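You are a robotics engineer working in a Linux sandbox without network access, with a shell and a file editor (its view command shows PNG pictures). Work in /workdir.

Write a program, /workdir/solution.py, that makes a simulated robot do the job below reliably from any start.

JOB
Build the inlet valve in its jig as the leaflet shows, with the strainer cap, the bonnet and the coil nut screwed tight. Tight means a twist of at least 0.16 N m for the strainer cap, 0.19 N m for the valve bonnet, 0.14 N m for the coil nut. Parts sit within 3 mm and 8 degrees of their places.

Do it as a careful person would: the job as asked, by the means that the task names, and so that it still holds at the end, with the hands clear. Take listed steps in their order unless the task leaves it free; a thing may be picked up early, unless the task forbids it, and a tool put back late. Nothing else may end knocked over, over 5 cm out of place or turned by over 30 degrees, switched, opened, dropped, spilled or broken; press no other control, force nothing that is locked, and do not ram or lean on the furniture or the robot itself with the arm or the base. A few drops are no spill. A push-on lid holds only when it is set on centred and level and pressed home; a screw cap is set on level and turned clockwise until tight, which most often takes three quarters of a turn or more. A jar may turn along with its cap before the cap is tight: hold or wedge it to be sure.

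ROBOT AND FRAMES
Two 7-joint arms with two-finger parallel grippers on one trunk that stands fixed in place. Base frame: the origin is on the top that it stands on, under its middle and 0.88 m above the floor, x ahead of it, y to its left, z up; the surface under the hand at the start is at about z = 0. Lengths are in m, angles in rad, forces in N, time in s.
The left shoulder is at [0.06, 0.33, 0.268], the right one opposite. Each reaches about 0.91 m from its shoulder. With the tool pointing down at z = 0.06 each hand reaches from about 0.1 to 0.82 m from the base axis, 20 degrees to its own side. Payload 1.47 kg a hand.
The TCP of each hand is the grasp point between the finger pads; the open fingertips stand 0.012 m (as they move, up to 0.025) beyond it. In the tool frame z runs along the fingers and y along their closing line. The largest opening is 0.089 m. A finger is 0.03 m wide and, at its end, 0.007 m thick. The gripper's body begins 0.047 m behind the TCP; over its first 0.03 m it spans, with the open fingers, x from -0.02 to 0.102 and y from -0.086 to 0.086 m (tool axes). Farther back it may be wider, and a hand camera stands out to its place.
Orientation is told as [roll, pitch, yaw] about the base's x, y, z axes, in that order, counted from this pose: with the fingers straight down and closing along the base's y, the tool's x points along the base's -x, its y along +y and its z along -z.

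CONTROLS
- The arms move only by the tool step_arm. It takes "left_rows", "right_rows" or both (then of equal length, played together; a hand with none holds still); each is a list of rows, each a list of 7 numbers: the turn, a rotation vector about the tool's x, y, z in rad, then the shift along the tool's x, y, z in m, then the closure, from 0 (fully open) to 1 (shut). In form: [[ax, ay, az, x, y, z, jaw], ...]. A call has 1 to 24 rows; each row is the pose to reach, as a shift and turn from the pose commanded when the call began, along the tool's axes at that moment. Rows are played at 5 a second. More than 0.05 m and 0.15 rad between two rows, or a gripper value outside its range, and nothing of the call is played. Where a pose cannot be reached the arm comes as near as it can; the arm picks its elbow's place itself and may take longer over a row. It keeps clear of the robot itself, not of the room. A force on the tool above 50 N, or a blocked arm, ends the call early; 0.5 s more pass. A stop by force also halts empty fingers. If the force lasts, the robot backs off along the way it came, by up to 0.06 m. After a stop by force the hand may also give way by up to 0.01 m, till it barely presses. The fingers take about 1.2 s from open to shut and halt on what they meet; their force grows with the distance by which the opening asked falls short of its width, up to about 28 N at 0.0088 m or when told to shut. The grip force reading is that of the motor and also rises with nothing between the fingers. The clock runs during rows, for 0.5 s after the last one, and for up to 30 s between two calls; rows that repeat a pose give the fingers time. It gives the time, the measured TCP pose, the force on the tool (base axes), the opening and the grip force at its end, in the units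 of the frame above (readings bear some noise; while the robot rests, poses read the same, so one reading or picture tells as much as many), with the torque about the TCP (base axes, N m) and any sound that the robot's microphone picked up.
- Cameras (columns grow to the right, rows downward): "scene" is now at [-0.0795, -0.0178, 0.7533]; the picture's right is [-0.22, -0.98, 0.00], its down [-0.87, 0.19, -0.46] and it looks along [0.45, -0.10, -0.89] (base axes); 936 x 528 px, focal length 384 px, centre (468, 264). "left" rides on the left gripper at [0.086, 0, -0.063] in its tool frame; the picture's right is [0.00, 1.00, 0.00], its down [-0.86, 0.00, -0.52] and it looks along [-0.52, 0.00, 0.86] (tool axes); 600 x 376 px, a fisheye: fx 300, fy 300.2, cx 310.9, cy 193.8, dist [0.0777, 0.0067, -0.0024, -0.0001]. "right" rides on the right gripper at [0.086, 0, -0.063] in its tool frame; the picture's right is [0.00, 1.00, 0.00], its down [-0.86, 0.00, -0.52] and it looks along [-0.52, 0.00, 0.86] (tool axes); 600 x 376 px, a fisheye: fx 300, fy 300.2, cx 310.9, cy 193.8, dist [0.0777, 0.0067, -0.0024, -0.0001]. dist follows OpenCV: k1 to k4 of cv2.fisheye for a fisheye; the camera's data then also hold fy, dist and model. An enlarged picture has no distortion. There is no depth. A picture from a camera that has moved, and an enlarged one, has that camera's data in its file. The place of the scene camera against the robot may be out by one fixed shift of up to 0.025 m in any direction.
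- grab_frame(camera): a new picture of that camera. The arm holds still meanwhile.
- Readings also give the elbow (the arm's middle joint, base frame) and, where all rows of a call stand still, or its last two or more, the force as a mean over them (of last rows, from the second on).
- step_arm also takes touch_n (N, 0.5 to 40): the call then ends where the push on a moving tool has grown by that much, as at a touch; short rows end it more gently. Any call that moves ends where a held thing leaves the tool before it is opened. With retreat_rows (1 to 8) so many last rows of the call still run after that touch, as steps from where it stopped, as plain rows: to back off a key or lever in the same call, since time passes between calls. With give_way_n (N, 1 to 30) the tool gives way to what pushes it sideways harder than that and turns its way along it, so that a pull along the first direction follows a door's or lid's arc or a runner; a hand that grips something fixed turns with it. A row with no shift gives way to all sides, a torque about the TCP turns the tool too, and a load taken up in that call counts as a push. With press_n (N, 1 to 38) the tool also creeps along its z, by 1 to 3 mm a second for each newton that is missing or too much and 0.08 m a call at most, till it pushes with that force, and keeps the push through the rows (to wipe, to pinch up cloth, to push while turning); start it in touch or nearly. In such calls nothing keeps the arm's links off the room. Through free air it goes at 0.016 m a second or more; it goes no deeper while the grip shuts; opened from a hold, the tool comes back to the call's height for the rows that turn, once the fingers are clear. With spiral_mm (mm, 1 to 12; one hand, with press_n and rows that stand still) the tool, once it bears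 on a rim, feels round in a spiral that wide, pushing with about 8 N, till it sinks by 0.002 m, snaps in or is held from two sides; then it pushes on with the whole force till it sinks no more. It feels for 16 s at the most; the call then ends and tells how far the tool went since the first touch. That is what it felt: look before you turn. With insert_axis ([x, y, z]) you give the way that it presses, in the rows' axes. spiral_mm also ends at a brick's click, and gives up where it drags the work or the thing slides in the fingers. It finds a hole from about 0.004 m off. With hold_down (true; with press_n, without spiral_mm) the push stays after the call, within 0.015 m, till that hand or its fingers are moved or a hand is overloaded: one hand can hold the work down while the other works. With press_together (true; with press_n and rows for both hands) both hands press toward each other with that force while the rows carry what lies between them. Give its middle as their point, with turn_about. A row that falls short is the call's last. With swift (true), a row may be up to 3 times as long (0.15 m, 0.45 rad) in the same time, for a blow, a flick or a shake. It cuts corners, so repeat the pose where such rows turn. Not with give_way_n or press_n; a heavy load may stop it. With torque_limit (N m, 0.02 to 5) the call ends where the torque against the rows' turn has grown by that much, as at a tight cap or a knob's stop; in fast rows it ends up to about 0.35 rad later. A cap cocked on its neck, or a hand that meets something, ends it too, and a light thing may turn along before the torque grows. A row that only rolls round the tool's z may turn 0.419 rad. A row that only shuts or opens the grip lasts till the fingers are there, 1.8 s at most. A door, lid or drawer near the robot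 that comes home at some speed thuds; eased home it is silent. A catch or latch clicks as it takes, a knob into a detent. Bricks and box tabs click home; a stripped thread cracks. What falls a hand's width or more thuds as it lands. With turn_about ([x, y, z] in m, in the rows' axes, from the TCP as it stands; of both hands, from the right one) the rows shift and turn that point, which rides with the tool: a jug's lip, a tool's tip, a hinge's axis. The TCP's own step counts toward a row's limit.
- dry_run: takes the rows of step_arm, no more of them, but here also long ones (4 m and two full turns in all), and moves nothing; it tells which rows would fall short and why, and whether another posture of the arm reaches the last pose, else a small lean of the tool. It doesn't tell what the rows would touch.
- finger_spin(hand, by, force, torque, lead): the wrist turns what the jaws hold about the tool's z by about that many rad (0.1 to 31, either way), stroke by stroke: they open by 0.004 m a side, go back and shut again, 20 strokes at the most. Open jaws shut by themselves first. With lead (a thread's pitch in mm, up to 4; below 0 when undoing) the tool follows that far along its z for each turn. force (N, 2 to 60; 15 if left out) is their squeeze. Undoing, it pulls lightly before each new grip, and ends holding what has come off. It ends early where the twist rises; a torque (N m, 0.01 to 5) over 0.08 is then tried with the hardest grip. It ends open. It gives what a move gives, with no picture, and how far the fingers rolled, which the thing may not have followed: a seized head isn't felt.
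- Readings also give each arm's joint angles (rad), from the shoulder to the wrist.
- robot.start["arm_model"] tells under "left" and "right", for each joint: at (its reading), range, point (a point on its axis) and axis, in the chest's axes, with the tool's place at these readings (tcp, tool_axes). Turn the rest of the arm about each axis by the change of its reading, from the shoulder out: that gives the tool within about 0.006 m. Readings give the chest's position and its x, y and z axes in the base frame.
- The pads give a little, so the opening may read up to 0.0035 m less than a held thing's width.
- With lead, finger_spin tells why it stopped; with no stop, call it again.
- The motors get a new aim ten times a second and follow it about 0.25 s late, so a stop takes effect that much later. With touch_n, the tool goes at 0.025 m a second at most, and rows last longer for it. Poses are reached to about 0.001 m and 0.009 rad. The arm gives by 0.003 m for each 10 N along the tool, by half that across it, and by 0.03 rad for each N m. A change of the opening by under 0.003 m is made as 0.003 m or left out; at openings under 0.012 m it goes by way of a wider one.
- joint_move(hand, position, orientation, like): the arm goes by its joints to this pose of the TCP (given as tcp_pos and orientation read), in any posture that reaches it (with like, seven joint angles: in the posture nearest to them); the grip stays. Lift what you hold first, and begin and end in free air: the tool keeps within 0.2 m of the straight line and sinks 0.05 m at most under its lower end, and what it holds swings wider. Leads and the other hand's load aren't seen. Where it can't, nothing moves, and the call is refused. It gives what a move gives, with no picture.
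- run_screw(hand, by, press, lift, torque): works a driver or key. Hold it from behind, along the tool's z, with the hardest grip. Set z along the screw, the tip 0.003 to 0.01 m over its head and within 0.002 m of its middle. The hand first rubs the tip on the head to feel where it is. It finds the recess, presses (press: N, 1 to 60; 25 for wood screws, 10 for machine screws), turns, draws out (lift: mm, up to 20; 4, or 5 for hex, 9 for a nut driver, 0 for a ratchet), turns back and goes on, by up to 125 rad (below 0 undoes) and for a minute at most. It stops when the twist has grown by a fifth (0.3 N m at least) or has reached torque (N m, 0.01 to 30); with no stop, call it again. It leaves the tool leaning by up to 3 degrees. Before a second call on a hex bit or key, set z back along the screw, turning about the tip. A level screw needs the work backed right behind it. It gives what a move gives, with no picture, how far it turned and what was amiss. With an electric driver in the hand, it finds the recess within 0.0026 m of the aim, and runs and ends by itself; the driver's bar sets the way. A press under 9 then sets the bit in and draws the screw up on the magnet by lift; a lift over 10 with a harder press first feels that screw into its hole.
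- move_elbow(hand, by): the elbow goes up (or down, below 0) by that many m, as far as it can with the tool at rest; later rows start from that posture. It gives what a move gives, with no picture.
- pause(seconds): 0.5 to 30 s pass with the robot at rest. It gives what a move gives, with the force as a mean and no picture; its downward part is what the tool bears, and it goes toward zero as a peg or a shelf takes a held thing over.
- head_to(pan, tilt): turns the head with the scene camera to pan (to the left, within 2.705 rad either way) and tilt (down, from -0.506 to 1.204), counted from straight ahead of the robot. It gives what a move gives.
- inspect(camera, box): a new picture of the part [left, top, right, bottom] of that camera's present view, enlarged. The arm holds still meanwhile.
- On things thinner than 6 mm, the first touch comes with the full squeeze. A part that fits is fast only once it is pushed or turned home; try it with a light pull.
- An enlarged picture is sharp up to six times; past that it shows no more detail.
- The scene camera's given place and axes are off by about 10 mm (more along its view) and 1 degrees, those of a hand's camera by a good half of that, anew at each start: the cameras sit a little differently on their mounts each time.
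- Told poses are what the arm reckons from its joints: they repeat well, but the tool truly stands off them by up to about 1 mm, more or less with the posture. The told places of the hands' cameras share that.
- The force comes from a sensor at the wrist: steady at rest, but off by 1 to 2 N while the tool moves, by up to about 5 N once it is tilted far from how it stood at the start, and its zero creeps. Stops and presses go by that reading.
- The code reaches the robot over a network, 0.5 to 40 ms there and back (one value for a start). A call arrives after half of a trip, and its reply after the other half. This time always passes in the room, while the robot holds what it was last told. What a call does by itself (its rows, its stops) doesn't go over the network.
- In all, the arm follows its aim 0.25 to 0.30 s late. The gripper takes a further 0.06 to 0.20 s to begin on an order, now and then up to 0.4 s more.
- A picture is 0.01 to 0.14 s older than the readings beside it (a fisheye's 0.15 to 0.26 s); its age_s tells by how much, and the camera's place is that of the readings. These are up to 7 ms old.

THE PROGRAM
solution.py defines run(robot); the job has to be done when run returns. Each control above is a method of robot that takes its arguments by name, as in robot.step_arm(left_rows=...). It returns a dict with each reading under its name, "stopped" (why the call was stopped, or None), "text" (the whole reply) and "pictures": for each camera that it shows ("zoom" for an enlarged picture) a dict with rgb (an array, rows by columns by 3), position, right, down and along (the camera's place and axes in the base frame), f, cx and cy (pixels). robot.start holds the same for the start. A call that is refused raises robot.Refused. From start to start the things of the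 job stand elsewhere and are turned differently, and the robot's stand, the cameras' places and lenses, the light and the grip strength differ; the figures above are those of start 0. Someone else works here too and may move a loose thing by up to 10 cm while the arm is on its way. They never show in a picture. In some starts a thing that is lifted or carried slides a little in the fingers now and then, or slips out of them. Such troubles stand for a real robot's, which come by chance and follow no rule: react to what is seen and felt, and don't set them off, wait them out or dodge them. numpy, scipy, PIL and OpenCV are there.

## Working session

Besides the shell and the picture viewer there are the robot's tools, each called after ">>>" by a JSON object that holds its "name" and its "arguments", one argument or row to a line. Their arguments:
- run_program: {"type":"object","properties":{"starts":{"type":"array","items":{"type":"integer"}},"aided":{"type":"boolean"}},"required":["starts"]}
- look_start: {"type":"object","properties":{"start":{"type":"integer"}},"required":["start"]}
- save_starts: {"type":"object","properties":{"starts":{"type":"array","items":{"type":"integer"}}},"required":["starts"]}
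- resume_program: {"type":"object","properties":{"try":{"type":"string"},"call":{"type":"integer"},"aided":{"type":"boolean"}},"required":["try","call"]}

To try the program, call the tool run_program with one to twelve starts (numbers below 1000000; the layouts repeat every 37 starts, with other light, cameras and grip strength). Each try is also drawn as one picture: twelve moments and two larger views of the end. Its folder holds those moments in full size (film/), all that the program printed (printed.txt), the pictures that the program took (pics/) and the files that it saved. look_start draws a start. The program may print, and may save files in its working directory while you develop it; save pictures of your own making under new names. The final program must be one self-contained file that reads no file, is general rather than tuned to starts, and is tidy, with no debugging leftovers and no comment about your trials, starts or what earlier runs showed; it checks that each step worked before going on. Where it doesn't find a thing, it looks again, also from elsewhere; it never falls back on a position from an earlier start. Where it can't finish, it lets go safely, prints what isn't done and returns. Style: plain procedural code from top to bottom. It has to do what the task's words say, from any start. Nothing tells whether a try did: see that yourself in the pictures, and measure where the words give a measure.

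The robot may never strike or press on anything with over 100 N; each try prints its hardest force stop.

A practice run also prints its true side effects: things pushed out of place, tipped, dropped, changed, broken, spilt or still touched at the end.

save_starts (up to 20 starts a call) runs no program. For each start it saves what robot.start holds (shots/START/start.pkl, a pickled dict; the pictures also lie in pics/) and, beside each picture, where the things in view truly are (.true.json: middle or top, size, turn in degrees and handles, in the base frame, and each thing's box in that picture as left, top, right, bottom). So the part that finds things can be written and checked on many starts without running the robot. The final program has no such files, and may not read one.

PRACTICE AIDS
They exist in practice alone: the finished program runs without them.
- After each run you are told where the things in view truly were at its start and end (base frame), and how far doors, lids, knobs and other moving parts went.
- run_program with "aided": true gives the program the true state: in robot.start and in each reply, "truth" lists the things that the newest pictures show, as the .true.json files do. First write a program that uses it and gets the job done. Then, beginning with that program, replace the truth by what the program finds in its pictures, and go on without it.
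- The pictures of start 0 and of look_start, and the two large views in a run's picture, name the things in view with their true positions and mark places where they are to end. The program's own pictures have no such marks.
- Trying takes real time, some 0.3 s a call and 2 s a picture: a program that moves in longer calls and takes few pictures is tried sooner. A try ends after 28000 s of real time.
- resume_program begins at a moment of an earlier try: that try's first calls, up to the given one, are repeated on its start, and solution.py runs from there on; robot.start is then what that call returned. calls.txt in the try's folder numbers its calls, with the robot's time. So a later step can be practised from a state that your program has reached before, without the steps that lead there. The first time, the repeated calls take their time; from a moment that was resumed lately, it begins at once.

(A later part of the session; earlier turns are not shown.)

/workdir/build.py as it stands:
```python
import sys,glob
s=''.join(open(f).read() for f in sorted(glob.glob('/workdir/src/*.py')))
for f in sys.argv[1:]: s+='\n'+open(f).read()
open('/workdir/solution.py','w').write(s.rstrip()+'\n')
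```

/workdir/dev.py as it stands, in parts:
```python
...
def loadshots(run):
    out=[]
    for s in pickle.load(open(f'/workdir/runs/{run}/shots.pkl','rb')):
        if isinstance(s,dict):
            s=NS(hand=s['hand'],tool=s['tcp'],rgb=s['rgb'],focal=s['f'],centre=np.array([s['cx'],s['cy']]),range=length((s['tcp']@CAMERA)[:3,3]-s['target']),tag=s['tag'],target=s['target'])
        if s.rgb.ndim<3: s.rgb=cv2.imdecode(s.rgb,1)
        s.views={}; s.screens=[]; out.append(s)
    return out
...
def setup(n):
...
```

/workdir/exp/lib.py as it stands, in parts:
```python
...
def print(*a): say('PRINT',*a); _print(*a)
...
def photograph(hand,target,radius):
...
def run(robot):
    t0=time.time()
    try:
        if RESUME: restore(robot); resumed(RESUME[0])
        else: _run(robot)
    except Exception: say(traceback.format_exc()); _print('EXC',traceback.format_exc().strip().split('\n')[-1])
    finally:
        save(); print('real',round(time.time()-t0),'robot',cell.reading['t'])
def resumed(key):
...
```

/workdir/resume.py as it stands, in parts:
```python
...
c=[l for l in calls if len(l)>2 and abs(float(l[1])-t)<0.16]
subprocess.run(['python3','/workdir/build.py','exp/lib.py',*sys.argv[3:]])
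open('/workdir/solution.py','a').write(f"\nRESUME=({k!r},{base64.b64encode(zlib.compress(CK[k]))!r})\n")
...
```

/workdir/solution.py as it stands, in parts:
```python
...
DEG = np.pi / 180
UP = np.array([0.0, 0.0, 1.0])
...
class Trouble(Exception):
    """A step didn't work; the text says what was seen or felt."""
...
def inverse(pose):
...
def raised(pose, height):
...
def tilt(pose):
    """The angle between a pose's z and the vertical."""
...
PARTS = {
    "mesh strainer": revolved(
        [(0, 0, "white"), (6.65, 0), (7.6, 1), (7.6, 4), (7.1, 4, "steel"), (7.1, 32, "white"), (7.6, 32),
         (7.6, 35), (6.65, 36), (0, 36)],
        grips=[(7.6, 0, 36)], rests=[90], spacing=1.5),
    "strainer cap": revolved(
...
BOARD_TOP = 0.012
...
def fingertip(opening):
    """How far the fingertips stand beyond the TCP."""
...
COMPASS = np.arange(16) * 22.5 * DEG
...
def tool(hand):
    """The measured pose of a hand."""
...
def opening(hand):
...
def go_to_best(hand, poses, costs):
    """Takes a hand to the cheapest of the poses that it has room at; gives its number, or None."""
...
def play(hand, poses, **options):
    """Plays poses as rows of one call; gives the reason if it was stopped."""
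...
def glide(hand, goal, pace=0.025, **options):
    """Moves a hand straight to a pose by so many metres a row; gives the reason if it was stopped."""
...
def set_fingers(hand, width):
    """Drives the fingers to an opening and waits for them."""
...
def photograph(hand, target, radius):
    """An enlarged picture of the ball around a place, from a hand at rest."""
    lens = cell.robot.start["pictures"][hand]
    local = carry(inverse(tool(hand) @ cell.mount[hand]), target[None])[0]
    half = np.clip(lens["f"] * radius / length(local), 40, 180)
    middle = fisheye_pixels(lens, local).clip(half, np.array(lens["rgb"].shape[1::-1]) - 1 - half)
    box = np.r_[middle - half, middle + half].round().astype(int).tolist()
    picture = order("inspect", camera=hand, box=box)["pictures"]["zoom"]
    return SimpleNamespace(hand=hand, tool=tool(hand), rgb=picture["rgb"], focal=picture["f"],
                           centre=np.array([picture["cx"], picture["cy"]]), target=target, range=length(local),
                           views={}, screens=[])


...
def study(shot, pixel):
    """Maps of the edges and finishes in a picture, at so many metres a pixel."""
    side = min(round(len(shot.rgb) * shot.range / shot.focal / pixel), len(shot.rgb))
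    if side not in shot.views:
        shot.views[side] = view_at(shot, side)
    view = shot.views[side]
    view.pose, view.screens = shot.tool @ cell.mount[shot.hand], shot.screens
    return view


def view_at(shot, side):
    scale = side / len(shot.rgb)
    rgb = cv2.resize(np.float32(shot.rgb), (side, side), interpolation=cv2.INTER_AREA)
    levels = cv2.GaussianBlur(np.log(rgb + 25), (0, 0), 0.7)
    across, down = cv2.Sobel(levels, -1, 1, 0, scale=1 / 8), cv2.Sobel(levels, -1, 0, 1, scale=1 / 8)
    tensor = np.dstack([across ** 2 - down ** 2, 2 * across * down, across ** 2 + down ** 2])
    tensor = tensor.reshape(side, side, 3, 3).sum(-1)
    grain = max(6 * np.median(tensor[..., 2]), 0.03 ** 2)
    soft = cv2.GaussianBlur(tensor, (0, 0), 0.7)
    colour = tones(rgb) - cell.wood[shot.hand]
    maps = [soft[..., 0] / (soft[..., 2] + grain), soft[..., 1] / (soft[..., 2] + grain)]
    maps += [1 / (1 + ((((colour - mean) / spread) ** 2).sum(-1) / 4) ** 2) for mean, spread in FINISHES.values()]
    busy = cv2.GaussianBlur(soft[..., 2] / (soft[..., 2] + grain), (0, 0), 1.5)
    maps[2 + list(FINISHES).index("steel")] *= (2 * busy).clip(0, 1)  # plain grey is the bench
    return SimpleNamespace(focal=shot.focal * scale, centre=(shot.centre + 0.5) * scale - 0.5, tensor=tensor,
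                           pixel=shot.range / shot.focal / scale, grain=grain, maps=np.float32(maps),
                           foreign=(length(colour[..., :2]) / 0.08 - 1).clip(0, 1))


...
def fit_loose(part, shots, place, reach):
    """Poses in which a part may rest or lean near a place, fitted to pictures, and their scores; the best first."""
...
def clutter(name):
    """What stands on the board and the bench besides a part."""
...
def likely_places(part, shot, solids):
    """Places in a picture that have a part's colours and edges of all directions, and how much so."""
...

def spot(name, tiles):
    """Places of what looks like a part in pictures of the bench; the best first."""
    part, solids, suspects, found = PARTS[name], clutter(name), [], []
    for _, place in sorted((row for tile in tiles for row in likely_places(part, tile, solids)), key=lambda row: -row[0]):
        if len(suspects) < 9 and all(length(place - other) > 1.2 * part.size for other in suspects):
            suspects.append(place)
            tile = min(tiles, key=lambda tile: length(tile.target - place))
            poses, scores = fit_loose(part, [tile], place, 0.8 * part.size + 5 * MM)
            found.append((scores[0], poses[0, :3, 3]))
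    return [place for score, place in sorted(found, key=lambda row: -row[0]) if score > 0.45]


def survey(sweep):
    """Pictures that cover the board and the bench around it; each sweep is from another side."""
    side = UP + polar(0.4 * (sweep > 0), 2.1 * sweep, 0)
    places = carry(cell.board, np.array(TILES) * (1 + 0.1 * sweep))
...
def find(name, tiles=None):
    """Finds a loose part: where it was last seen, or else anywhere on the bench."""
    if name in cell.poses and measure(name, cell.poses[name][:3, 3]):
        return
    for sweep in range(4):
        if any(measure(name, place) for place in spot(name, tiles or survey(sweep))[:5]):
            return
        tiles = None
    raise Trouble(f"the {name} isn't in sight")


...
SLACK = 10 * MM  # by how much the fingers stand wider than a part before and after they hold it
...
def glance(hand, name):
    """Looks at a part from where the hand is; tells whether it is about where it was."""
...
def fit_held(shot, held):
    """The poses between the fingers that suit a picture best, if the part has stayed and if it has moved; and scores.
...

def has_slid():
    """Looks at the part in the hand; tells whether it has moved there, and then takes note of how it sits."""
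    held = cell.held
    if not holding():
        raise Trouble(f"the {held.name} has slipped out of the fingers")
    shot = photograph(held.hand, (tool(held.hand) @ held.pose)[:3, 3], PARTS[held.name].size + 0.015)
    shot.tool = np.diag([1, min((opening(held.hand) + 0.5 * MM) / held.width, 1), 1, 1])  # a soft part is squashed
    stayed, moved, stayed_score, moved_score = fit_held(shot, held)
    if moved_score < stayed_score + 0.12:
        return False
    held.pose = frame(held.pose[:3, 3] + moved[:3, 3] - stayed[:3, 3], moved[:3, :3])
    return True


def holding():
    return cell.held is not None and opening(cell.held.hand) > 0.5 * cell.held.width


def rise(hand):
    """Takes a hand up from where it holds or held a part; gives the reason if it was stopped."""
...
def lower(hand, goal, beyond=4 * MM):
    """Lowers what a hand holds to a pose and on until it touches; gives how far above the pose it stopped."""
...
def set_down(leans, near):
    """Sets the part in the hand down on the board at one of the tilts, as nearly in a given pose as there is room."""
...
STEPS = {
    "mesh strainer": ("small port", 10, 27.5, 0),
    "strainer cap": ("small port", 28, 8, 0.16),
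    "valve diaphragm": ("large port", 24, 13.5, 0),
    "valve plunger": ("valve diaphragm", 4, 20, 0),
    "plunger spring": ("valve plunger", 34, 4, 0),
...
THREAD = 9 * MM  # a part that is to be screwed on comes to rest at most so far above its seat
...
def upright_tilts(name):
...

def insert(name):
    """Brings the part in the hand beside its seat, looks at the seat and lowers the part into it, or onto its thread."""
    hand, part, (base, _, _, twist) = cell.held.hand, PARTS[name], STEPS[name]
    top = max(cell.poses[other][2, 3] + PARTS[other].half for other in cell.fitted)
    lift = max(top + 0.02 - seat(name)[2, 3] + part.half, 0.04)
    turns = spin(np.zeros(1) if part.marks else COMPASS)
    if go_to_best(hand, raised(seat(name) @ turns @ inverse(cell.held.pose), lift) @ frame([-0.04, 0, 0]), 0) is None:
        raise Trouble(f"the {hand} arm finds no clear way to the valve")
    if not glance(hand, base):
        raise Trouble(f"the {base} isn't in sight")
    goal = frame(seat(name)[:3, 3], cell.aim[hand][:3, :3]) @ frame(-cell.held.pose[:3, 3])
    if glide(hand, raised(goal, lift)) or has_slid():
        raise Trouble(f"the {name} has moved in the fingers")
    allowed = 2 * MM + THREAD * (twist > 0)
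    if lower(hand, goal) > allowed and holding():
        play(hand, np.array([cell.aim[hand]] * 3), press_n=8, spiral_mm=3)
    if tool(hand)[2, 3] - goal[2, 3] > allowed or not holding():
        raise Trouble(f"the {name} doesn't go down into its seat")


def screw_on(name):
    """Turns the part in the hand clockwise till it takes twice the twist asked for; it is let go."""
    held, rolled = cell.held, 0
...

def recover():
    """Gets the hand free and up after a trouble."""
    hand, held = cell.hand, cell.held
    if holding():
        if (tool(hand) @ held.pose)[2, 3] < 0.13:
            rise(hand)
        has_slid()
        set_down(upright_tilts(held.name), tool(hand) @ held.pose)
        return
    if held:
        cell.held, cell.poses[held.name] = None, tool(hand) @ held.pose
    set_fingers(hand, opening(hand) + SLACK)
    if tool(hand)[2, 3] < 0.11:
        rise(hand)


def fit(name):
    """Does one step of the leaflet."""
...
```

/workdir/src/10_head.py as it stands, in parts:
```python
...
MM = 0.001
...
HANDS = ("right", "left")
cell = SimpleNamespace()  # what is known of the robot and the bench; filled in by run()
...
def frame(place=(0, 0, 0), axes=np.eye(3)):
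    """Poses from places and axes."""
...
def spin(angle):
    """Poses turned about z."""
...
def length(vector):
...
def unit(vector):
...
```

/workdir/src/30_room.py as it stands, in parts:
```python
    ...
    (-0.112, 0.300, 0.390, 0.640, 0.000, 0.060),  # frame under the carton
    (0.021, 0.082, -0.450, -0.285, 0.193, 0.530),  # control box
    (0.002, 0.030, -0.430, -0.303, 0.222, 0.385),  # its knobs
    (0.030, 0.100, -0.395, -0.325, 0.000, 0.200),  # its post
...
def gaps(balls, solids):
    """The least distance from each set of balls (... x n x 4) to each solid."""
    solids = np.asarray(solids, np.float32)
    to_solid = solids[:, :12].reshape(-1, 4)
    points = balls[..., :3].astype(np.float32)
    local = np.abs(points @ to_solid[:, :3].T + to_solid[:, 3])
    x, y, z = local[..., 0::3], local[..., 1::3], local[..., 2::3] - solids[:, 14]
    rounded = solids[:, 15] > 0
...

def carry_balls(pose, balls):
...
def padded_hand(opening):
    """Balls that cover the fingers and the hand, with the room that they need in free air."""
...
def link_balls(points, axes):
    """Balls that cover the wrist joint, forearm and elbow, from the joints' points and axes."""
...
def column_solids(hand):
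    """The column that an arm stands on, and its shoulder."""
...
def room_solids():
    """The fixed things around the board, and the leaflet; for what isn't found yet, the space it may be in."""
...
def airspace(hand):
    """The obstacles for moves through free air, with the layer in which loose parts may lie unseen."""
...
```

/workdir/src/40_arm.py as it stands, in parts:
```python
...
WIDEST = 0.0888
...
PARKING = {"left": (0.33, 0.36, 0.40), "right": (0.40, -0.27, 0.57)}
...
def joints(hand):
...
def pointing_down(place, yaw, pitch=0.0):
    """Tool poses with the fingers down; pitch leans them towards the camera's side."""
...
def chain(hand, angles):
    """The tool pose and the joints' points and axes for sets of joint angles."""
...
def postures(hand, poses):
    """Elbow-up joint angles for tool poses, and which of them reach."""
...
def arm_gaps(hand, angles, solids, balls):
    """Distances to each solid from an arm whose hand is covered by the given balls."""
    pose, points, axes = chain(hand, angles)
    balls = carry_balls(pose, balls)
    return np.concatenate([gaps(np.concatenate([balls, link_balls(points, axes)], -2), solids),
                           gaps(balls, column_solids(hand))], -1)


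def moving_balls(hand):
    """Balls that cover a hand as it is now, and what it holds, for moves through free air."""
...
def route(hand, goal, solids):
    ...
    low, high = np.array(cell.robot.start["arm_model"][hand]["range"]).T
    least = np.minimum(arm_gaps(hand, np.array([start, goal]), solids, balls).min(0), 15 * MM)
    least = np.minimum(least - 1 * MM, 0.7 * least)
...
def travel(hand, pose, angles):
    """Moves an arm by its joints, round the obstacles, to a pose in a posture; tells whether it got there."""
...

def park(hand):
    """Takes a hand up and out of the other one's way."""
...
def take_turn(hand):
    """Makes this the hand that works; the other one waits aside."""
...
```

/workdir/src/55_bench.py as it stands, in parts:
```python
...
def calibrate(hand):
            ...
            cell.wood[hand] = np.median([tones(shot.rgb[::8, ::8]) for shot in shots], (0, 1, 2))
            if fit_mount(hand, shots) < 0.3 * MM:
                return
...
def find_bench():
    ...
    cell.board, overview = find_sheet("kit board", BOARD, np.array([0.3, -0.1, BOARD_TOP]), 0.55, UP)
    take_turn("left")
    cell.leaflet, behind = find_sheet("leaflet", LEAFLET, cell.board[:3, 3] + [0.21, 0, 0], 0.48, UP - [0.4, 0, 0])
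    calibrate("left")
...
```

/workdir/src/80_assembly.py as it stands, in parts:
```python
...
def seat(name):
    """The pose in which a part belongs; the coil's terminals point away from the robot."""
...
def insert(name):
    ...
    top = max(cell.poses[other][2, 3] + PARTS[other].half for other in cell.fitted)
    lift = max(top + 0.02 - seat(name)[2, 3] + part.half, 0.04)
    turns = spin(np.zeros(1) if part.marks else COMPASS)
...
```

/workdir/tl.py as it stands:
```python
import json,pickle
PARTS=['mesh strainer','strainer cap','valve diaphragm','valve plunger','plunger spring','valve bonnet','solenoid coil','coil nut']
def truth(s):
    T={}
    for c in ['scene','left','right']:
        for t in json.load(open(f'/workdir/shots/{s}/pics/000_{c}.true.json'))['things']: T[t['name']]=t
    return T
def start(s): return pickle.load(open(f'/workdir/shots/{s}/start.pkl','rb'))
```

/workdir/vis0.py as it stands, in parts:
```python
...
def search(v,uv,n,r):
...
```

View /workdir/pics/b.png

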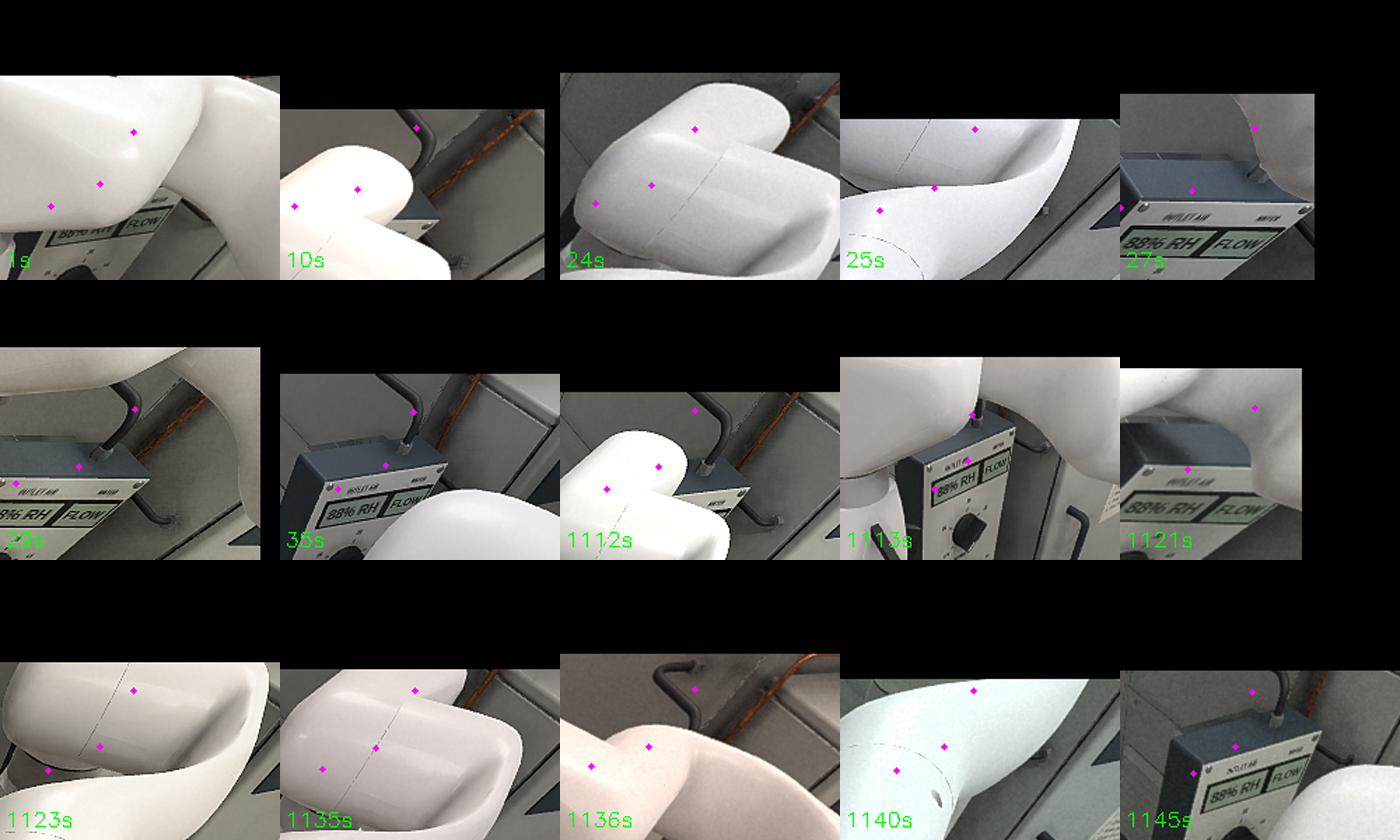

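```bash
cd /workdir && python3 - <<'E'
import re
def sub(f,a,b):
    s=open(f).read(); assert s.count(a)==1,(f,a,s.count(a)); open(f,'w').write(s.replace(a,b))
sub('src/30_room.py',"""    (0.021, 0.082, -0.450, -0.285, 0.193, 0.530),  # control box
""","""    (0.021, 0.082, -0.450, -0.285, 0.193, 0.470),  # control box
    (0.035, 0.200, -0.470, -0.385, 0.470, 0.530),  # its cable
""")
sub('src/30_room.py',"""    solids = np.asarray(solids, np.float32)
    to_solid""","""    solids = np.asarray(solids, np.float32)
    if balls.ndim > 2 and len(balls) > 1 and balls.size * len(solids) > 4e5:
        return np.concatenate([gaps(half, solids) for half in np.array_split(balls, 2)])
    to_solid""")
sub('src/40_arm.py','''    """Distances to each solid from an arm whose hand is covered by the given balls."""
    pose, points, axes = chain(hand, angles)
    balls = carry_balls(pose, balls)
    return np.concatenate([gaps(np.concatenate([balls, link_balls(points, axes)], -2), solids),
                           gaps(balls, column_solids(hand))], -1)
''','''    """Distances to each solid from a hand that is covered by the given balls, and from its forearm."""
    pose, points, axes = chain(hand, angles)
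    return np.concatenate([gaps(carry_balls(pose, balls), np.vstack([solids, column_solids(hand)])),
                           gaps(link_balls(points, axes), solids)], -1)
''')
sub('src/40_arm.py','''def park(hand):''','''def ease_away(hand):
    """Takes an arm that stands close to something straight away from it."""
    angles, solids, balls = joints(hand), airspace(hand), moving_balls(hand)
    for _ in range(20):
        room = arm_gaps(hand, angles + 0.01 * np.eye(8, 7, -1), solids, balls)
        if room[0].min() > 0.035:
            break
        crowding = np.exp(-room / 0.008).sum(-1)
        angles = angles + 0.015 * unit(crowding[0] - crowding[1:])
    if length(angles - joints(hand)) > 0.02:
        travel(hand, chain(hand, angles)[0], angles)


def park(hand):''')
sub('src/55_bench.py','''    take_turn("left")
    cell.leaflet''','''    ease_away("right")
    take_turn("left")
    cell.leaflet''')
sub('src/55_bench.py',"< 0.3 * MM:","< 0.6 * MM:")
sub('src/80_assembly.py',"lift = max(top + 0.02 - seat(name)[2, 3] + part.half, 0.04)","lift = max(max(top + 0.02, 0.075) - seat(name)[2, 3] + part.half, 0.04)")
E
cat > t16.py <<'E'
from dev import *
rng=np.random.default_rng(0)
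for n in list(range(37))+list(range(1110,1151)):
    setup(n); cell.parked={h:joints(h) for h in HANDS}
    true=cell.board.copy(); lf=cell.leaflet; sol=np.array(room_solids()); h='right'; q=joints(h)
    g0=arm_gaps(h,q,sol,padded_hand(WIDEST))
    cell.board=frame(np.r_[rng.normal(0,0.006,2),0])@true@spin(rng.normal(0,0.01)); cell.leaflet=None
    cell.parked['left']=postures('left',pointing_down((0.33,cell.board[1,3]+0.05,0.46),0.,0.3))[0]
    t=time.time()
    try:
        ease_away(h); k=len(cell.robot.log); ge=arm_gaps(h,joints(h),sol,padded_hand(WIDEST)).min(); park(h)
    except Trouble as e: print(n,'FAIL',e); continue
    gs=[]
    for _,q1 in cell.robot.log:
        gs.append(arm_gaps(h,np.linspace(q,q1,30),sol,padded_hand(WIDEST)).min()); q=q1
    if g0.min()<0 or min(gs[k:])<0.012 or min(gs)<min(g0.min()-0.002,0.015): print(n,'start %.0f @%d/%d eased %.0f'%(g0.min()*1e3,g0.argmin(),len(sol),ge*1e3),k,(np.array(gs)*1e3).round(),'%.1fs'%(time.time()-t))
E
python3 t16.py
```

```text
0 start -15 @15/20 eased 32 1 [-15.  31.  25.  32. 117.] 0.1s
2 start -0 @15/20 eased 38 1 [ -0.  37.  11.  24.  21. 112.] 0.1s
3 start 19 @6/20 eased 28 1 [19.  7. 86.] 0.0s
7 start -1 @6/20 eased 32 1 [-1. 19. 77.] 0.0s
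13 start 5 @6/20 eased 27 1 [ 5. 11.  0.] 0.1s
16 FAIL the right arm can't get out of the way
17 start -13 @15/20 eased 44 1 [-13.  16.  47.  57.] 0.2s
19 start -0 @14/20 eased 37 1 [-0. 36. 13.  6.] 0.1s
20 FAIL the right arm can't get out of the way
24 start 4 @6/20 eased 27 1 [ 4. 17. 12.] 0.1s
25 start -8 @8/20 eased 40 1 [-8. 32. 26.] 0.1s
28 FAIL the right arm can't get out of the way
29 start -3 @6/20 eased 32 1 [-3. 22. 76.] 0.0s
30 start -6 @8/20 eased 39 1 [ -6.  22.  56. 119.] 0.1s
32 FAIL the right arm can't get out of the way
34 start -9 @8/20 eased 33 1 [-9. 27. 24. 72.] 0.1s
1111 start -2 @6/20 eased 36 1 [-2. 22. 76.] 0.0s
1112 start -2 @8/20 eased 4 1 [-2.  4. 63. 92.] 0.2s
1114 start -2 @6/20 eased 35 1 [-2. 24. 77.] 0.0s
1120 start -4 @8/20 eased 35 1 [-4. 30. 30.] 0.1s
1121 start -7 @28/20 eased 34 1 [-7. 17. 61.] 0.1s
1122 start -4 @6/20 eased 33 1 [-4. 20. 76.] 0.0s
1126 FAIL the right arm can't get out of the way
1127 start 24 @15/20 eased 24 0 [24. 14. 20.] 0.1s
1130 FAIL the right arm can't get out of the way
1138 FAIL the right arm can't get out of the way
1141 start -2 @6/20 eased 33 1 [-2. 22. 76.] 0.0s
1142 FAIL the right arm can't get out of the way
1143 start -8 @8/20 eased 36 1 [ -8.  16.  54. 121.] 0.1s
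1147 start -10 @15/20 eased 44 1 [-10.  44.  48.  50.] 0.1s
1149 start -1 @15/20 eased 45 1 [ -1.  45.  14.  25. 119.] 0.1s
1150 start -14 @15/20 eased 36 1 [-14.  34.  55.  55.  74.] 0.1s
```

```bash
cd /workdir && cat > sub.py <<'E'
def sub(f,a,b):
    import glob
    f=glob.glob(f'/workdir/src/{f}*.py')[0] if f[0].isdigit() else f
    s=open(f).read(); assert s.count(a)==1,(f,a,s.count(a)); open(f,'w').write(s.replace(a,b))
def redef(f,name,new):
    import glob,re
    f=glob.glob(f'/workdir/src/{f}*.py')[0]; s=open(f).read(); a=s.index(f'def {name}(')
    m=re.search(r'\n\n\n(?=\S)',s[a:]); b=a+m.start()+1 if m else len(s)
    open(f,'w').write(s[:a]+new.strip('\n')+'\n'+s[b:])
E
python3 - <<'E'
from sub import *
sub('55','''    ease_away("right")
    take_turn("left")
''','''    park("left")
    ease_away("right")
    take_turn("left")
''')
sub('40',"solids, balls).min(0), 15 * MM)","solids, balls).min(0), 0.03)")
sub('t16.py',"cell.parked['left']=postures('left',pointing_down((0.33,cell.board[1,3]+0.05,0.46),0.,0.3))[0]","cell.parked['left']=postures('left',pointing_down(PARKING['left'],0.,0.3))[0]")
sub('t16.py',"if g0.min()<0 or min","if min")
E
python3 t16.py
```

```text
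13 start 5 @6/20 eased 27 1 [ 5. 24. 11. 43.] 0.1s
1112 start -2 @8/20 eased 4 1 [-2.  4. 63. 95.] 0.2s
```

```bash
cd /workdir && for s in 1111 1113 1114 1118; do echo == $s; grep -v TOUCH runs/024_start$s/log.txt | cut -c1-170 | head -32 | tail -n +2 | awk 'NR<=22'; done; grep -h "in hand" runs/024_start*/log.txt | cut -c10-80 | head -40
```

```text
== 1111
[ 108.0] measure coil nut (281.0,-335.9,19.0) tilt 0.0 az -90 truth [ 281. -336.   19.] tilt 0
[ 144.9] measure valve diaphragm (291.0,-275.9,22.0) tilt 0.0 az -90 truth [ 291. -276.   22.] tilt 0
[ 180.9] measure valve bonnet (444.7,-274.9,23.1) tilt 125.7 az -59 truth [ 445. -275.   23.] tilt 126
[ 227.8] measure solenoid coil (373.3,-319.3,30.1) tilt 0.2 az 91 truth [ 370. -316.   30.] tilt 0
[ 277.6] measure strainer cap (240.8,20.3,24.0) tilt 0.0 az -90 truth [241.  20.  24.] tilt 0
[ 294.0] measure mesh strainer (350.9,9.1,30.0) tilt 0.0 az -90 truth [351.   9.  30.] tilt 0
[ 310.6] measure valve plunger (310.7,7.2,33.0) tilt 0.0 az -90 truth [311.   7.  33.] tilt 0
[ 339.5] measure plunger spring (366.7,-42.8,20.0) tilt 0.0 az -90 truth [367. -43.  20.] tilt 0
[ 339.5] ===== mesh strainer
[ 339.5] pick right mesh strainer pitch 0 w 15.2 cost 0.01
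[ 346.1]   sight mesh strainer True moved [-0.2222  0.2922  0.    ] truth [351.   9.  30.] tilt 0
[ 357.2]   picked w 15.2 grip 28.2 held [ 0.3975  0.     35.1979] F [0.1, 0.2, 0.2]
[ 357.2] PRINT mesh strainer: the right arm finds no clear way to the valve
[ 359.6]   in hand dx 0.3 dz -0.3 swing -0.2 score 0.87 0.87 
[ 359.6] set_down (351.1,9.8,180.0) tilt 0.3 az 57
[ 363.2]   in hand dx 0.1 dz -0.2 swing -0.8 score 0.84 0.82 
[ 372.2]   lowered, above goal by 0.2
[ 372.2]   release pitch -0 (370.6,40.3,30.2) tilt 0.4 az 44
[ 388.3] measure mesh strainer (370.0,39.6,30.0) tilt 0.0 az -90 truth [370.  39.  30.] tilt 0
[ 388.3] pick right mesh strainer pitch 0 w 15.2 cost 0.00
[ 394.2]   sight mesh strainer True moved [ 0.2163 -0.0535  0.    ] truth [370.  39.  30.] tilt 0
[ 404.6]   picked w 15.2 grip 27.9 held [ 0.2784  0.     35.0993] F [0.1, -0.2, 0.2]
== 1113
[ 101.4] measure coil nut (149.4,-112.9,9.3) tilt 31.5 az -179 truth [ 149. -113.   10.] tilt 32
[ 137.8] measure valve diaphragm (196.0,-193.6,22.0) tilt 0.0 az -90 truth [ 196. -194.   22.] tilt 0
[ 175.6] measure valve bonnet (401.4,-187.6,29.1) tilt 113.0 az -20 truth [ 401. -188.   29.] tilt 113
[ 218.8] measure solenoid coil (292.4,-282.8,30.0) tilt 0.0 az -83 truth [ 292. -287.   30.] tilt 0
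[ 276.4] measure strainer cap (333.9,118.0,24.0) tilt 0.0 az -90 truth [334. 118.  24.] tilt 0
[ 294.7] measure mesh strainer (385.8,1.3,30.0) tilt 0.0 az -90 truth [386.   1.  30.] tilt 0
[ 328.5] measure valve plunger (241.1,15.2,33.0) tilt 0.0 az -90 truth [241.  15.  33.] tilt 0
[ 345.0] measure plunger spring (283.0,38.4,20.0) tilt 0.0 az -90 truth [283.  38.  20.] tilt 0
[ 345.0] ===== mesh strainer
[ 345.0] pick right mesh strainer pitch 0 w 15.2 cost 0.01
[ 350.8]   sight mesh strainer True moved [ 0.1001 -0.2219  0.    ] truth [386.   1.  30.] tilt 0
[ 361.5]   picked w 15.2 grip 27.9 held [ 0.2492  0.     35.0997] F [0.5, -0.4, 0.1]
[ 361.5] PRINT mesh strainer: the right arm finds no clear way to the valve
[ 363.9]   in hand dx 0.7 dz -0.9 swing -0.7 score 0.95 0.95 
[ 363.9] set_down (386.3,0.5,180.3) tilt 0.1 az 150
[ 367.6]   in hand dx 0.8 dz -1.0 swing -1.0 score 0.90 0.91 
[ 376.5]   lowered, above goal by -0.2
[ 376.5]   release pitch -0 (370.2,0.8,29.8) tilt 0.2 az -157
[ 393.2] measure mesh strainer (370.4,1.4,30.0) tilt 0.0 az -90 truth [370.   1.  30.] tilt 0
[ 393.2] pick right mesh strainer pitch 0 w 15.2 cost 0.01
[ 398.6]   sight mesh strainer True moved [-0.2452  0.1422  0.    ] truth [370.   1.  30.] tilt 0
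[ 409.2]   picked w 15.2 grip 28.4 held [ 0.0171  0.     35.1995] F [0.2, -0.1, 0.1]
== 1114
[ 106.0] measure coil nut (203.3,-357.0,19.0) tilt 0.0 az -90 truth [ 202. -357.   19.] tilt 0
[ 137.4] measure valve diaphragm (113.9,-166.5,12.2) tilt 113.0 az 101 truth [ 114. -167.   12.] tilt 113
[ 152.9] measure valve bonnet ('NOT at', array([ 0.4215, -0.384 ,  0.0291])) 
[ 152.9] survey 1
[ 201.4] measure valve bonnet (96.0,-62.2,17.1) tilt 113.0 az -45 truth [ 96. -62.  17.] tilt 113
[ 234.8] measure solenoid coil (402.2,-200.9,30.1) tilt 0.2 az 90 truth [ 400. -205.   30.] tilt 0
[ 254.5] measure strainer cap (195.8,-212.0,24.0) tilt 0.0 az -90 truth [ 196. -212.   24.] tilt 0
[ 275.1] measure mesh strainer (202.9,-102.9,30.0) tilt 0.0 az -90 truth [ 203. -103.   30.] tilt 0
[ 293.1] measure valve plunger (286.0,40.2,33.0) tilt 0.0 az -90 truth [286.  40.  33.] tilt 0
[ 306.2] measure plunger spring (236.1,18.1,20.0) tilt 0.0 az -90 truth [236.  18.  20.] tilt 0
[ 306.2] ===== mesh strainer
[ 306.2] pick left mesh strainer pitch 0 w 15.2 cost 0.02
[ 312.3]   sight mesh strainer True moved [ 0.314  -0.0401  0.    ] truth [ 203. -103.   30.] tilt 0
[ 322.4]   picked w 15.2 grip 27.7 held [ 0.1731  0.     34.5996] F [-0.2, 0.0, 0.2]
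[ 322.4] PRINT mesh strainer: the left arm finds no clear way to the valve
[ 324.6]   in hand dx -0.6 dz 0.6 swing 0.1 score 0.87 0.86 
[ 324.6] set_down (202.9,-102.8,181.0) tilt 0.0 az -90
[ 327.4]   in hand dx -0.6 dz 0.6 swing -0.1 score 0.91 0.90 
[ 335.6]   lowered, above goal by -0.1
[ 335.6]   release pitch 0 (195.1,-80.2,29.9) tilt 0.3 az -8
[ 353.6] measure mesh strainer (194.8,-80.0,30.0) tilt 0.0 az -90 truth [195. -80.  30.] tilt 0
[ 353.6] pick left mesh strainer pitch 0 w 15.2 cost 0.01
== 1118
[ 106.2] measure coil nut (419.7,-344.9,19.0) tilt 0.0 az -90 truth [ 420. -345.   19.] tilt 0
[ 140.4] measure valve diaphragm ('NOT at', array([ 0.2187, -0.262 ,  0.022 ])) 
[ 152.3] measure valve diaphragm ('NOT at', array([0.4246, 0.0603, 0.01  ])) 
[ 160.1] measure valve diaphragm ('NOT at', array([0.1798, 0.1282, 0.0167])) 
[ 164.9] measure valve diaphragm ('NOT at', array([ 0.1693, -0.0877,  0.0242])) 
[ 164.9] survey 1
[ 249.5] measure valve diaphragm (214.6,-327.5,22.0) tilt 0.0 az -90 truth [ 215. -327.   22.] tilt 0
[ 295.8] measure valve bonnet (162.5,-81.2,29.1) tilt 113.0 az -90 truth [163. -80.  29.] tilt 113
[ 335.0] measure solenoid coil (458.5,-189.5,24.7) tilt 22.0 az 1 truth [ 455. -187.   25.] tilt 22
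[ 351.3] measure strainer cap (409.2,-254.2,24.0) tilt 0.0 az -90 truth [ 410. -253.   24.] tilt 0
[ 374.4] measure mesh strainer (424.3,58.8,30.0) tilt 0.0 az -90 truth [424.  60.  30.] tilt 0
[ 391.4] measure valve plunger (402.1,23.0,33.0) tilt 0.0 az -90 truth [402.  24.  33.] tilt 0
[ 411.2] measure plunger spring (318.5,-227.1,20.0) tilt 0.0 az -90 truth [ 319. -226.   20.] tilt 0
[ 411.2] ===== mesh strainer
[ 411.2] pick left mesh strainer pitch 0 w 15.2 cost 0.04
[ 417.5]   sight mesh strainer True moved [-0.033  0.334  0.   ] truth [424.  60.  30.] tilt 0
[ 427.8]   picked w 15.1 grip 27.9 held [-0.4027  0.     34.4978] F [0.2, 0.4, -0.9]
[ 427.8] PRINT mesh strainer: the left arm finds no clear way to the valve
[ 430.2]   in hand dx -3.1 dz 3.2 swing 5.2 score 0.92 0.93 
[ 430.2] set_down (424.0,59.1,180.3) tilt 0.4 az -11
[ 434.7]   in hand dx 0.1 dz -0.1 swing -0.3 score 0.77 0.77 
[ 443.5]   lowered, above goal by 0.3
  in hand dx 0.3 dz -0.3 swing -0.2 score 0.87 0.87 
  in hand dx 0.1 dz -0.2 swing -0.8 score 0.84 0.82 
  in hand dx -0.3 dz 0.3 swing -0.4 score 0.96 0.96 
  in hand dx -0.3 dz 0.4 swing -0.4 score 0.85 0.85 
  in hand dx -0.3 dz 0.4 swing -0.2 score 0.91 0.92 
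  in hand dx 0.6 dz -0.7 swing -0.5 score 0.88 0.89 
  in hand dx -0.0 dz 0.0 swing -0.3 score 0.92 0.92 
  in hand dx -0.1 dz 0.2 swing -0.2 score 0.89 0.88 
  in hand dx -0.2 dz 0.3 swing -0.2 score 0.90 0.90 
  in hand dx -0.2 dz 0.2 swing -0.5 score 0.89 0.89 
  in hand dx 0.1 dz -0.1 swing -0.3 score 0.93 0.93 
  in hand dx 0.0 dz 0.1 swing -0.1 score 0.90 0.91 
  in hand dx 0.7 dz -0.9 swing -0.7 score 0.95 0.95 
  in hand dx 0.8 dz -1.0 swing -1.0 score 0.90 0.91 
  in hand dx -0.2 dz 0.3 swing -0.0 score 0.86 0.87 
  in hand dx -1.5 dz 3.4 swing -0.0 score 0.60 0.92 SLID
  in hand dx 0.0 dz 0.0 swing 0.1 score 0.90 0.90 
  in hand dx -0.3 dz 0.4 swing -0.2 score 0.88 0.88 
  in hand dx 0.4 dz -0.1 swing -0.3 score 0.80 0.87 
  in hand dx -0.4 dz 0.6 swing 0.1 score 0.87 0.87 
  in hand dx -0.4 dz 0.5 swing 0.1 score 0.90 0.91 
  in hand dx -0.6 dz 0.6 swing 0.1 score 0.87 0.86 
  in hand dx -0.6 dz 0.6 swing -0.1 score 0.91 0.90 
  in hand dx -0.4 dz 0.5 swing 0.3 score 0.84 0.83 
  in hand dx -0.5 dz 0.5 swing 0.2 score 0.80 0.79 
  in hand dx 0.2 dz -0.4 swing -0.5 score 0.88 0.86 
  in hand dx -3.8 dz 3.8 swing 5.9 score 0.91 0.91 
  in hand dx -0.9 dz 1.0 swing 0.3 score 0.84 0.82 
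  in hand dx -0.5 dz 0.5 swing -0.1 score 0.92 0.90 
  in hand dx -0.2 dz 0.3 swing 0.0 score 0.91 0.91 
  in hand dx -0.1 dz 0.2 swing -0.1 score 0.96 0.97 
  in hand dx -0.5 dz 0.3 swing -0.1 score 0.82 0.84 
  in hand dx -0.6 dz 0.4 swing -0.1 score 0.84 0.87 
  in hand dx -3.1 dz 3.2 swing 5.2 score 0.92 0.93 
  in hand dx 0.1 dz -0.1 swing -0.3 score 0.77 0.77 
  in hand dx -0.4 dz 0.6 swing -0.0 score 0.90 0.89 
  in hand dx -0.2 dz 0.3 swing -0.1 score 0.91 0.92 
  in hand dx 0.1 dz -0.2 swing -0.3 score 0.87 0.87 
  in hand dx -0.3 dz 0.2 swing -0.1 score 0.78 0.78 
  in hand dx 3.1 dz -1.8 swing -0.2 score 0.65 0.88 SLID
```

```bash
cd /workdir && grep -c SLID runs/024_start*/log.txt; grep -B3 -A7 SLID runs/024_start1113/log.txt | grep -v TOUCH | cut -c1-200; tail -12 runs/024_start1113/log.txt | cut -c1-260;  grep -B2 -A7 SLID runs/024_start1118/log.txt | grep -v TOUCH | cut -c1-200
```

```text
runs/024_start1111/log.txt:0
runs/024_start1113/log.txt:1
runs/024_start1114/log.txt:0
runs/024_start1118/log.txt:1
runs/024_start1119/log.txt:0
runs/024_start1121/log.txt:0
[ 409.2] PRINT mesh strainer: the right arm finds no clear way to the valve
[ 411.6]   in hand dx -0.2 dz 0.3 swing -0.0 score 0.86 0.87 
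[ 411.6] set_down (370.1,1.2,179.6) tilt 0.0 az -90
[ 415.3]   in hand dx -1.5 dz 3.4 swing -0.0 score 0.60 0.92 SLID
[ 418.6]   in hand dx 0.0 dz 0.0 swing 0.1 score 0.90 0.90 
[ 428.1]   lowered, above goal by -2.0
[ 428.1]   release pitch -0 (370.7,0.8,28.0) tilt 0.0 az 112
[ 444.9] measure mesh strainer (370.1,2.1,30.0) tilt 0.0 az -90 truth [370.   2.  30.] tilt 0
[ 444.9] pick right mesh strainer pitch 0 w 15.2 cost 0.00
[ 450.4]   sight mesh strainer True moved [-0.01   -0.4821  0.    ] truth [370.   2.  30.] tilt 0
[ 513.8]   in hand dx -0.4 dz 0.5 swing 0.1 score 0.90 0.91 
[ 522.8]     step_arm {'touch_n': 3} -> stopped in row 10 (right hand): TOUCH  xyz [369.9   1.2  65. ] F [0.5, 0.1, 0.3] T [0.0, 0.05, 0.01] w 14.8
[ 522.8]   lowered, above goal by -0.0
[ 522.8]   release pitch 0 (370.0,1.2,30.0) tilt 0.0 az -90
[ 542.5] measure mesh strainer (369.7,1.1,30.0) tilt 0.0 az -90 truth [370.   0.  30.] tilt 0
[ 542.5] pick right mesh strainer pitch 0 w 15.2 cost 0.01
[ 548.2]   sight mesh strainer True moved [ 0.3342 -0.4501  0.    ] truth [370.   0.  30.] tilt 0
[ 558.7]   picked w 15.2 grip 27.9 held [-0.2219  0.     34.6012] F [0.6, 0.0, 0.3]
[ 558.7] PRINT mesh strainer: the right arm finds no clear way to the valve
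[ 561.1]     step_arm {} -> stopped in row 8 (right hand): the held thing left the tool; the commanded pose is now the measured one {'heard': 'thud'} xyz [369.5   0.5 215.5] F [0.6, 0.1, 0.0] T [-0.01, 0.08, 0.01] w 0.0
[ 561.1] PRINT mesh strainer: the mesh strainer has slipped out of the fingers
[ 561.1] PRINT Stopped: the mesh strainer doesn't go in. Not fitted: mesh strainer, strainer cap, valve diaphragm, valve plunger, plunger spring, valve bonnet, solenoid coil, coil nut.
[ 571.2]   picked w 15.1 grip 27.8 held [-0.2289  0.     33.9006] F [-0.1, -0.1, -1.3]
[ 571.2] PRINT mesh strainer: the left arm finds no clear way to the valve
[ 573.5]   in hand dx 3.1 dz -1.8 swing -0.2 score 0.65 0.88 SLID
[ 573.5] set_down (336.6,41.8,182.7) tilt 0.2 az 45
[ 577.6]   in hand dx 0.4 dz -0.4 swing -0.2 score 0.94 0.94 
[ 585.8]   lowered, above goal by 2.9
[ 585.8]   release pitch 0 (334.1,39.9,32.9) tilt 0.1 az 162
[ 602.8] measure mesh strainer (332.4,38.0,30.0) tilt 0.0 az -90 truth [333.  39.  30.] tilt 0
[ 602.8] pick left mesh strainer pitch 0 w 15.2 cost 0.01
```

```bash
cd /workdir && python3 - <<'E'
from sub import *
sub('50','''range=length(local),
                           views={}, screens=[])''','''range=length(local),
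                           screens=[])''')
sub('50','''    if side not in shot.views:
        shot.views[side] = view_at(shot, side)
    view = shot.views[side]
    view.pose, view.screens = shot.tool @ cell.mount[shot.hand], shot.screens
    return view


def view_at(shot, side):
''','')
sub('50','''    return SimpleNamespace(focal=shot.focal * scale, centre=(shot.centre + 0.5) * scale - 0.5, tensor=tensor,
                           pixel''','''    return SimpleNamespace(pose=shot.tool @ cell.mount[shot.hand], screens=shot.screens, tensor=tensor,
                           focal=shot.focal * scale, centre=(shot.centre + 0.5) * scale - 0.5,
                           pixel''')
redef('60','spot','''
def spot(name, tiles):
    """Places of what looks like a part in pictures of the bench: clear cases as they come, then doubtful ones."""
    part, solids, suspects, doubtful = PARTS[name], clutter(name), [], []
    for _, place in sorted((row for tile in tiles for row in likely_places(part, tile, solids)), key=lambda row: -row[0]):
        if len(suspects) < 9 and all(length(place - other) > 1.2 * part.size for other in suspects):
            suspects.append(place)
            tile = min(tiles, key=lambda tile: length(tile.target - place))
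            poses, scores = fit_loose(part, [tile], place, 0.8 * part.size + 5 * MM)
            if scores[0] > 0.75:
                yield poses[0, :3, 3]
            elif scores[0] > 0.45:
                doubtful.append((scores[0], poses[0, :3, 3]))
    yield from [place for _, place in sorted(doubtful, key=lambda row: -row[0])[:4]]
''')
sub('60',"survey(sweep))[:5]):","survey(sweep))):")
redef('70','has_slid','''
def has_slid():
    """Looks at the part in the hand; tells whether it has moved there, and then takes note of how it sits."""
    held = cell.held
    if not holding():
        raise Trouble(f"the {held.name} has slipped out of the fingers")
    shot = photograph(held.hand, (tool(held.hand) @ held.pose)[:3, 3], PARTS[held.name].size + 0.015)
    shot.tool = np.diag([1, min((opening(held.hand) + 0.5 * MM) / held.width, 1), 1, 1])  # a soft part is squashed
    stayed, moved, stayed_score, moved_score = fit_held(shot, held)
    if moved_score < stayed_score + 0.12:
        return False
    place, pads = held.pose[:3, 3], frame((fingertip(held.width) - 5 * MM) * UP)
    swung = pads @ frame(axes=moved[:3, :3] @ held.pose[:3, :3].T) @ inverse(pads) @ held.pose
    across = np.cross(place - cell.mount[held.hand][:3, 3], [0, 1, 0])
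    held.pose = raised(swung, (place + (moved - stayed - swung)[:3, 3]) @ across / across[2])
    return True
''')
redef('80','insert','''
def insert(name):
    """Brings the part in the hand beside its seat, looks at the seat and lowers the part into it, or onto its thread."""
    held, part, (base, _, _, twist) = cell.held, PARTS[name], STEPS[name]
    hand, top = held.hand, max(cell.poses[other][2, 3] + PARTS[other].half for other in cell.fitted)
    lift = max(max(top + 0.02, 0.075) - seat(name)[2, 3] + part.half, 0.04)
    turns = spin(np.zeros(1) if part.marks else COMPASS)
    if go_to_best(hand, raised(seat(name) @ turns @ inverse(held.pose), lift) @ frame([-0.04, 0, 0]), 0) is None:
        raise Trouble(f"the {hand} arm finds no clear way to the valve")
    if not glance(hand, base):
        raise Trouble(f"the {base} isn't in sight")
    aim = frame(seat(name)[:3, 3], cell.aim[hand][:3, :3])
    stopped = glide(hand, raised(aim @ frame(-held.pose[:3, 3]), lift))
    has_slid()
    goal, allowed = aim @ frame(-held.pose[:3, 3]), 2 * MM + THREAD * (twist > 0)
    if stopped or tilt(goal @ held.pose) > 3 * DEG:
        raise Trouble(f"the {name} has swung in the fingers")
    if lower(hand, goal) > allowed and holding():
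        play(hand, np.array([cell.aim[hand]] * 3), press_n=8, spiral_mm=3)
    if tool(hand)[2, 3] - goal[2, 3] > allowed or not holding():
        raise Trouble(f"the {name} doesn't go down into its seat")
''')
redef('80','recover','''
def recover():
    """Gets the hand free and up after a trouble."""
    hand, held = cell.hand, cell.held
    if holding() and (tool(hand) @ held.pose)[2, 3] < 0.085:
        rise(hand)
    if holding():
        has_slid()
        set_down(upright_tilts(held.name), tool(hand) @ held.pose)
        return
    if held:
        below = (tool(hand) @ held.pose)[:3, 3] * [1, 1, 0] + (BOARD_TOP + PARTS[held.name].half) * UP
        cell.held, cell.poses[held.name] = None, frame(below)
    set_fingers(hand, opening(hand) + SLACK)
    if tool(hand)[2, 3] < 0.11:
        rise(hand)
''')
sub('exp/lib.py',"print('real',round(time.time()-t0),'robot',cell.reading['t'])","print('real',round(time.time()-t0),'cpu',round(time.process_time()),'MB',__import__('resource').getrusage(0).ru_maxrss//1024)")
E
sed -i 's/s.views={}; //' dev.py; python3 build.py exp/lib.py; python3 -m pyflakes solution.py 2>/dev/null | head
```

```text
(no output)
```

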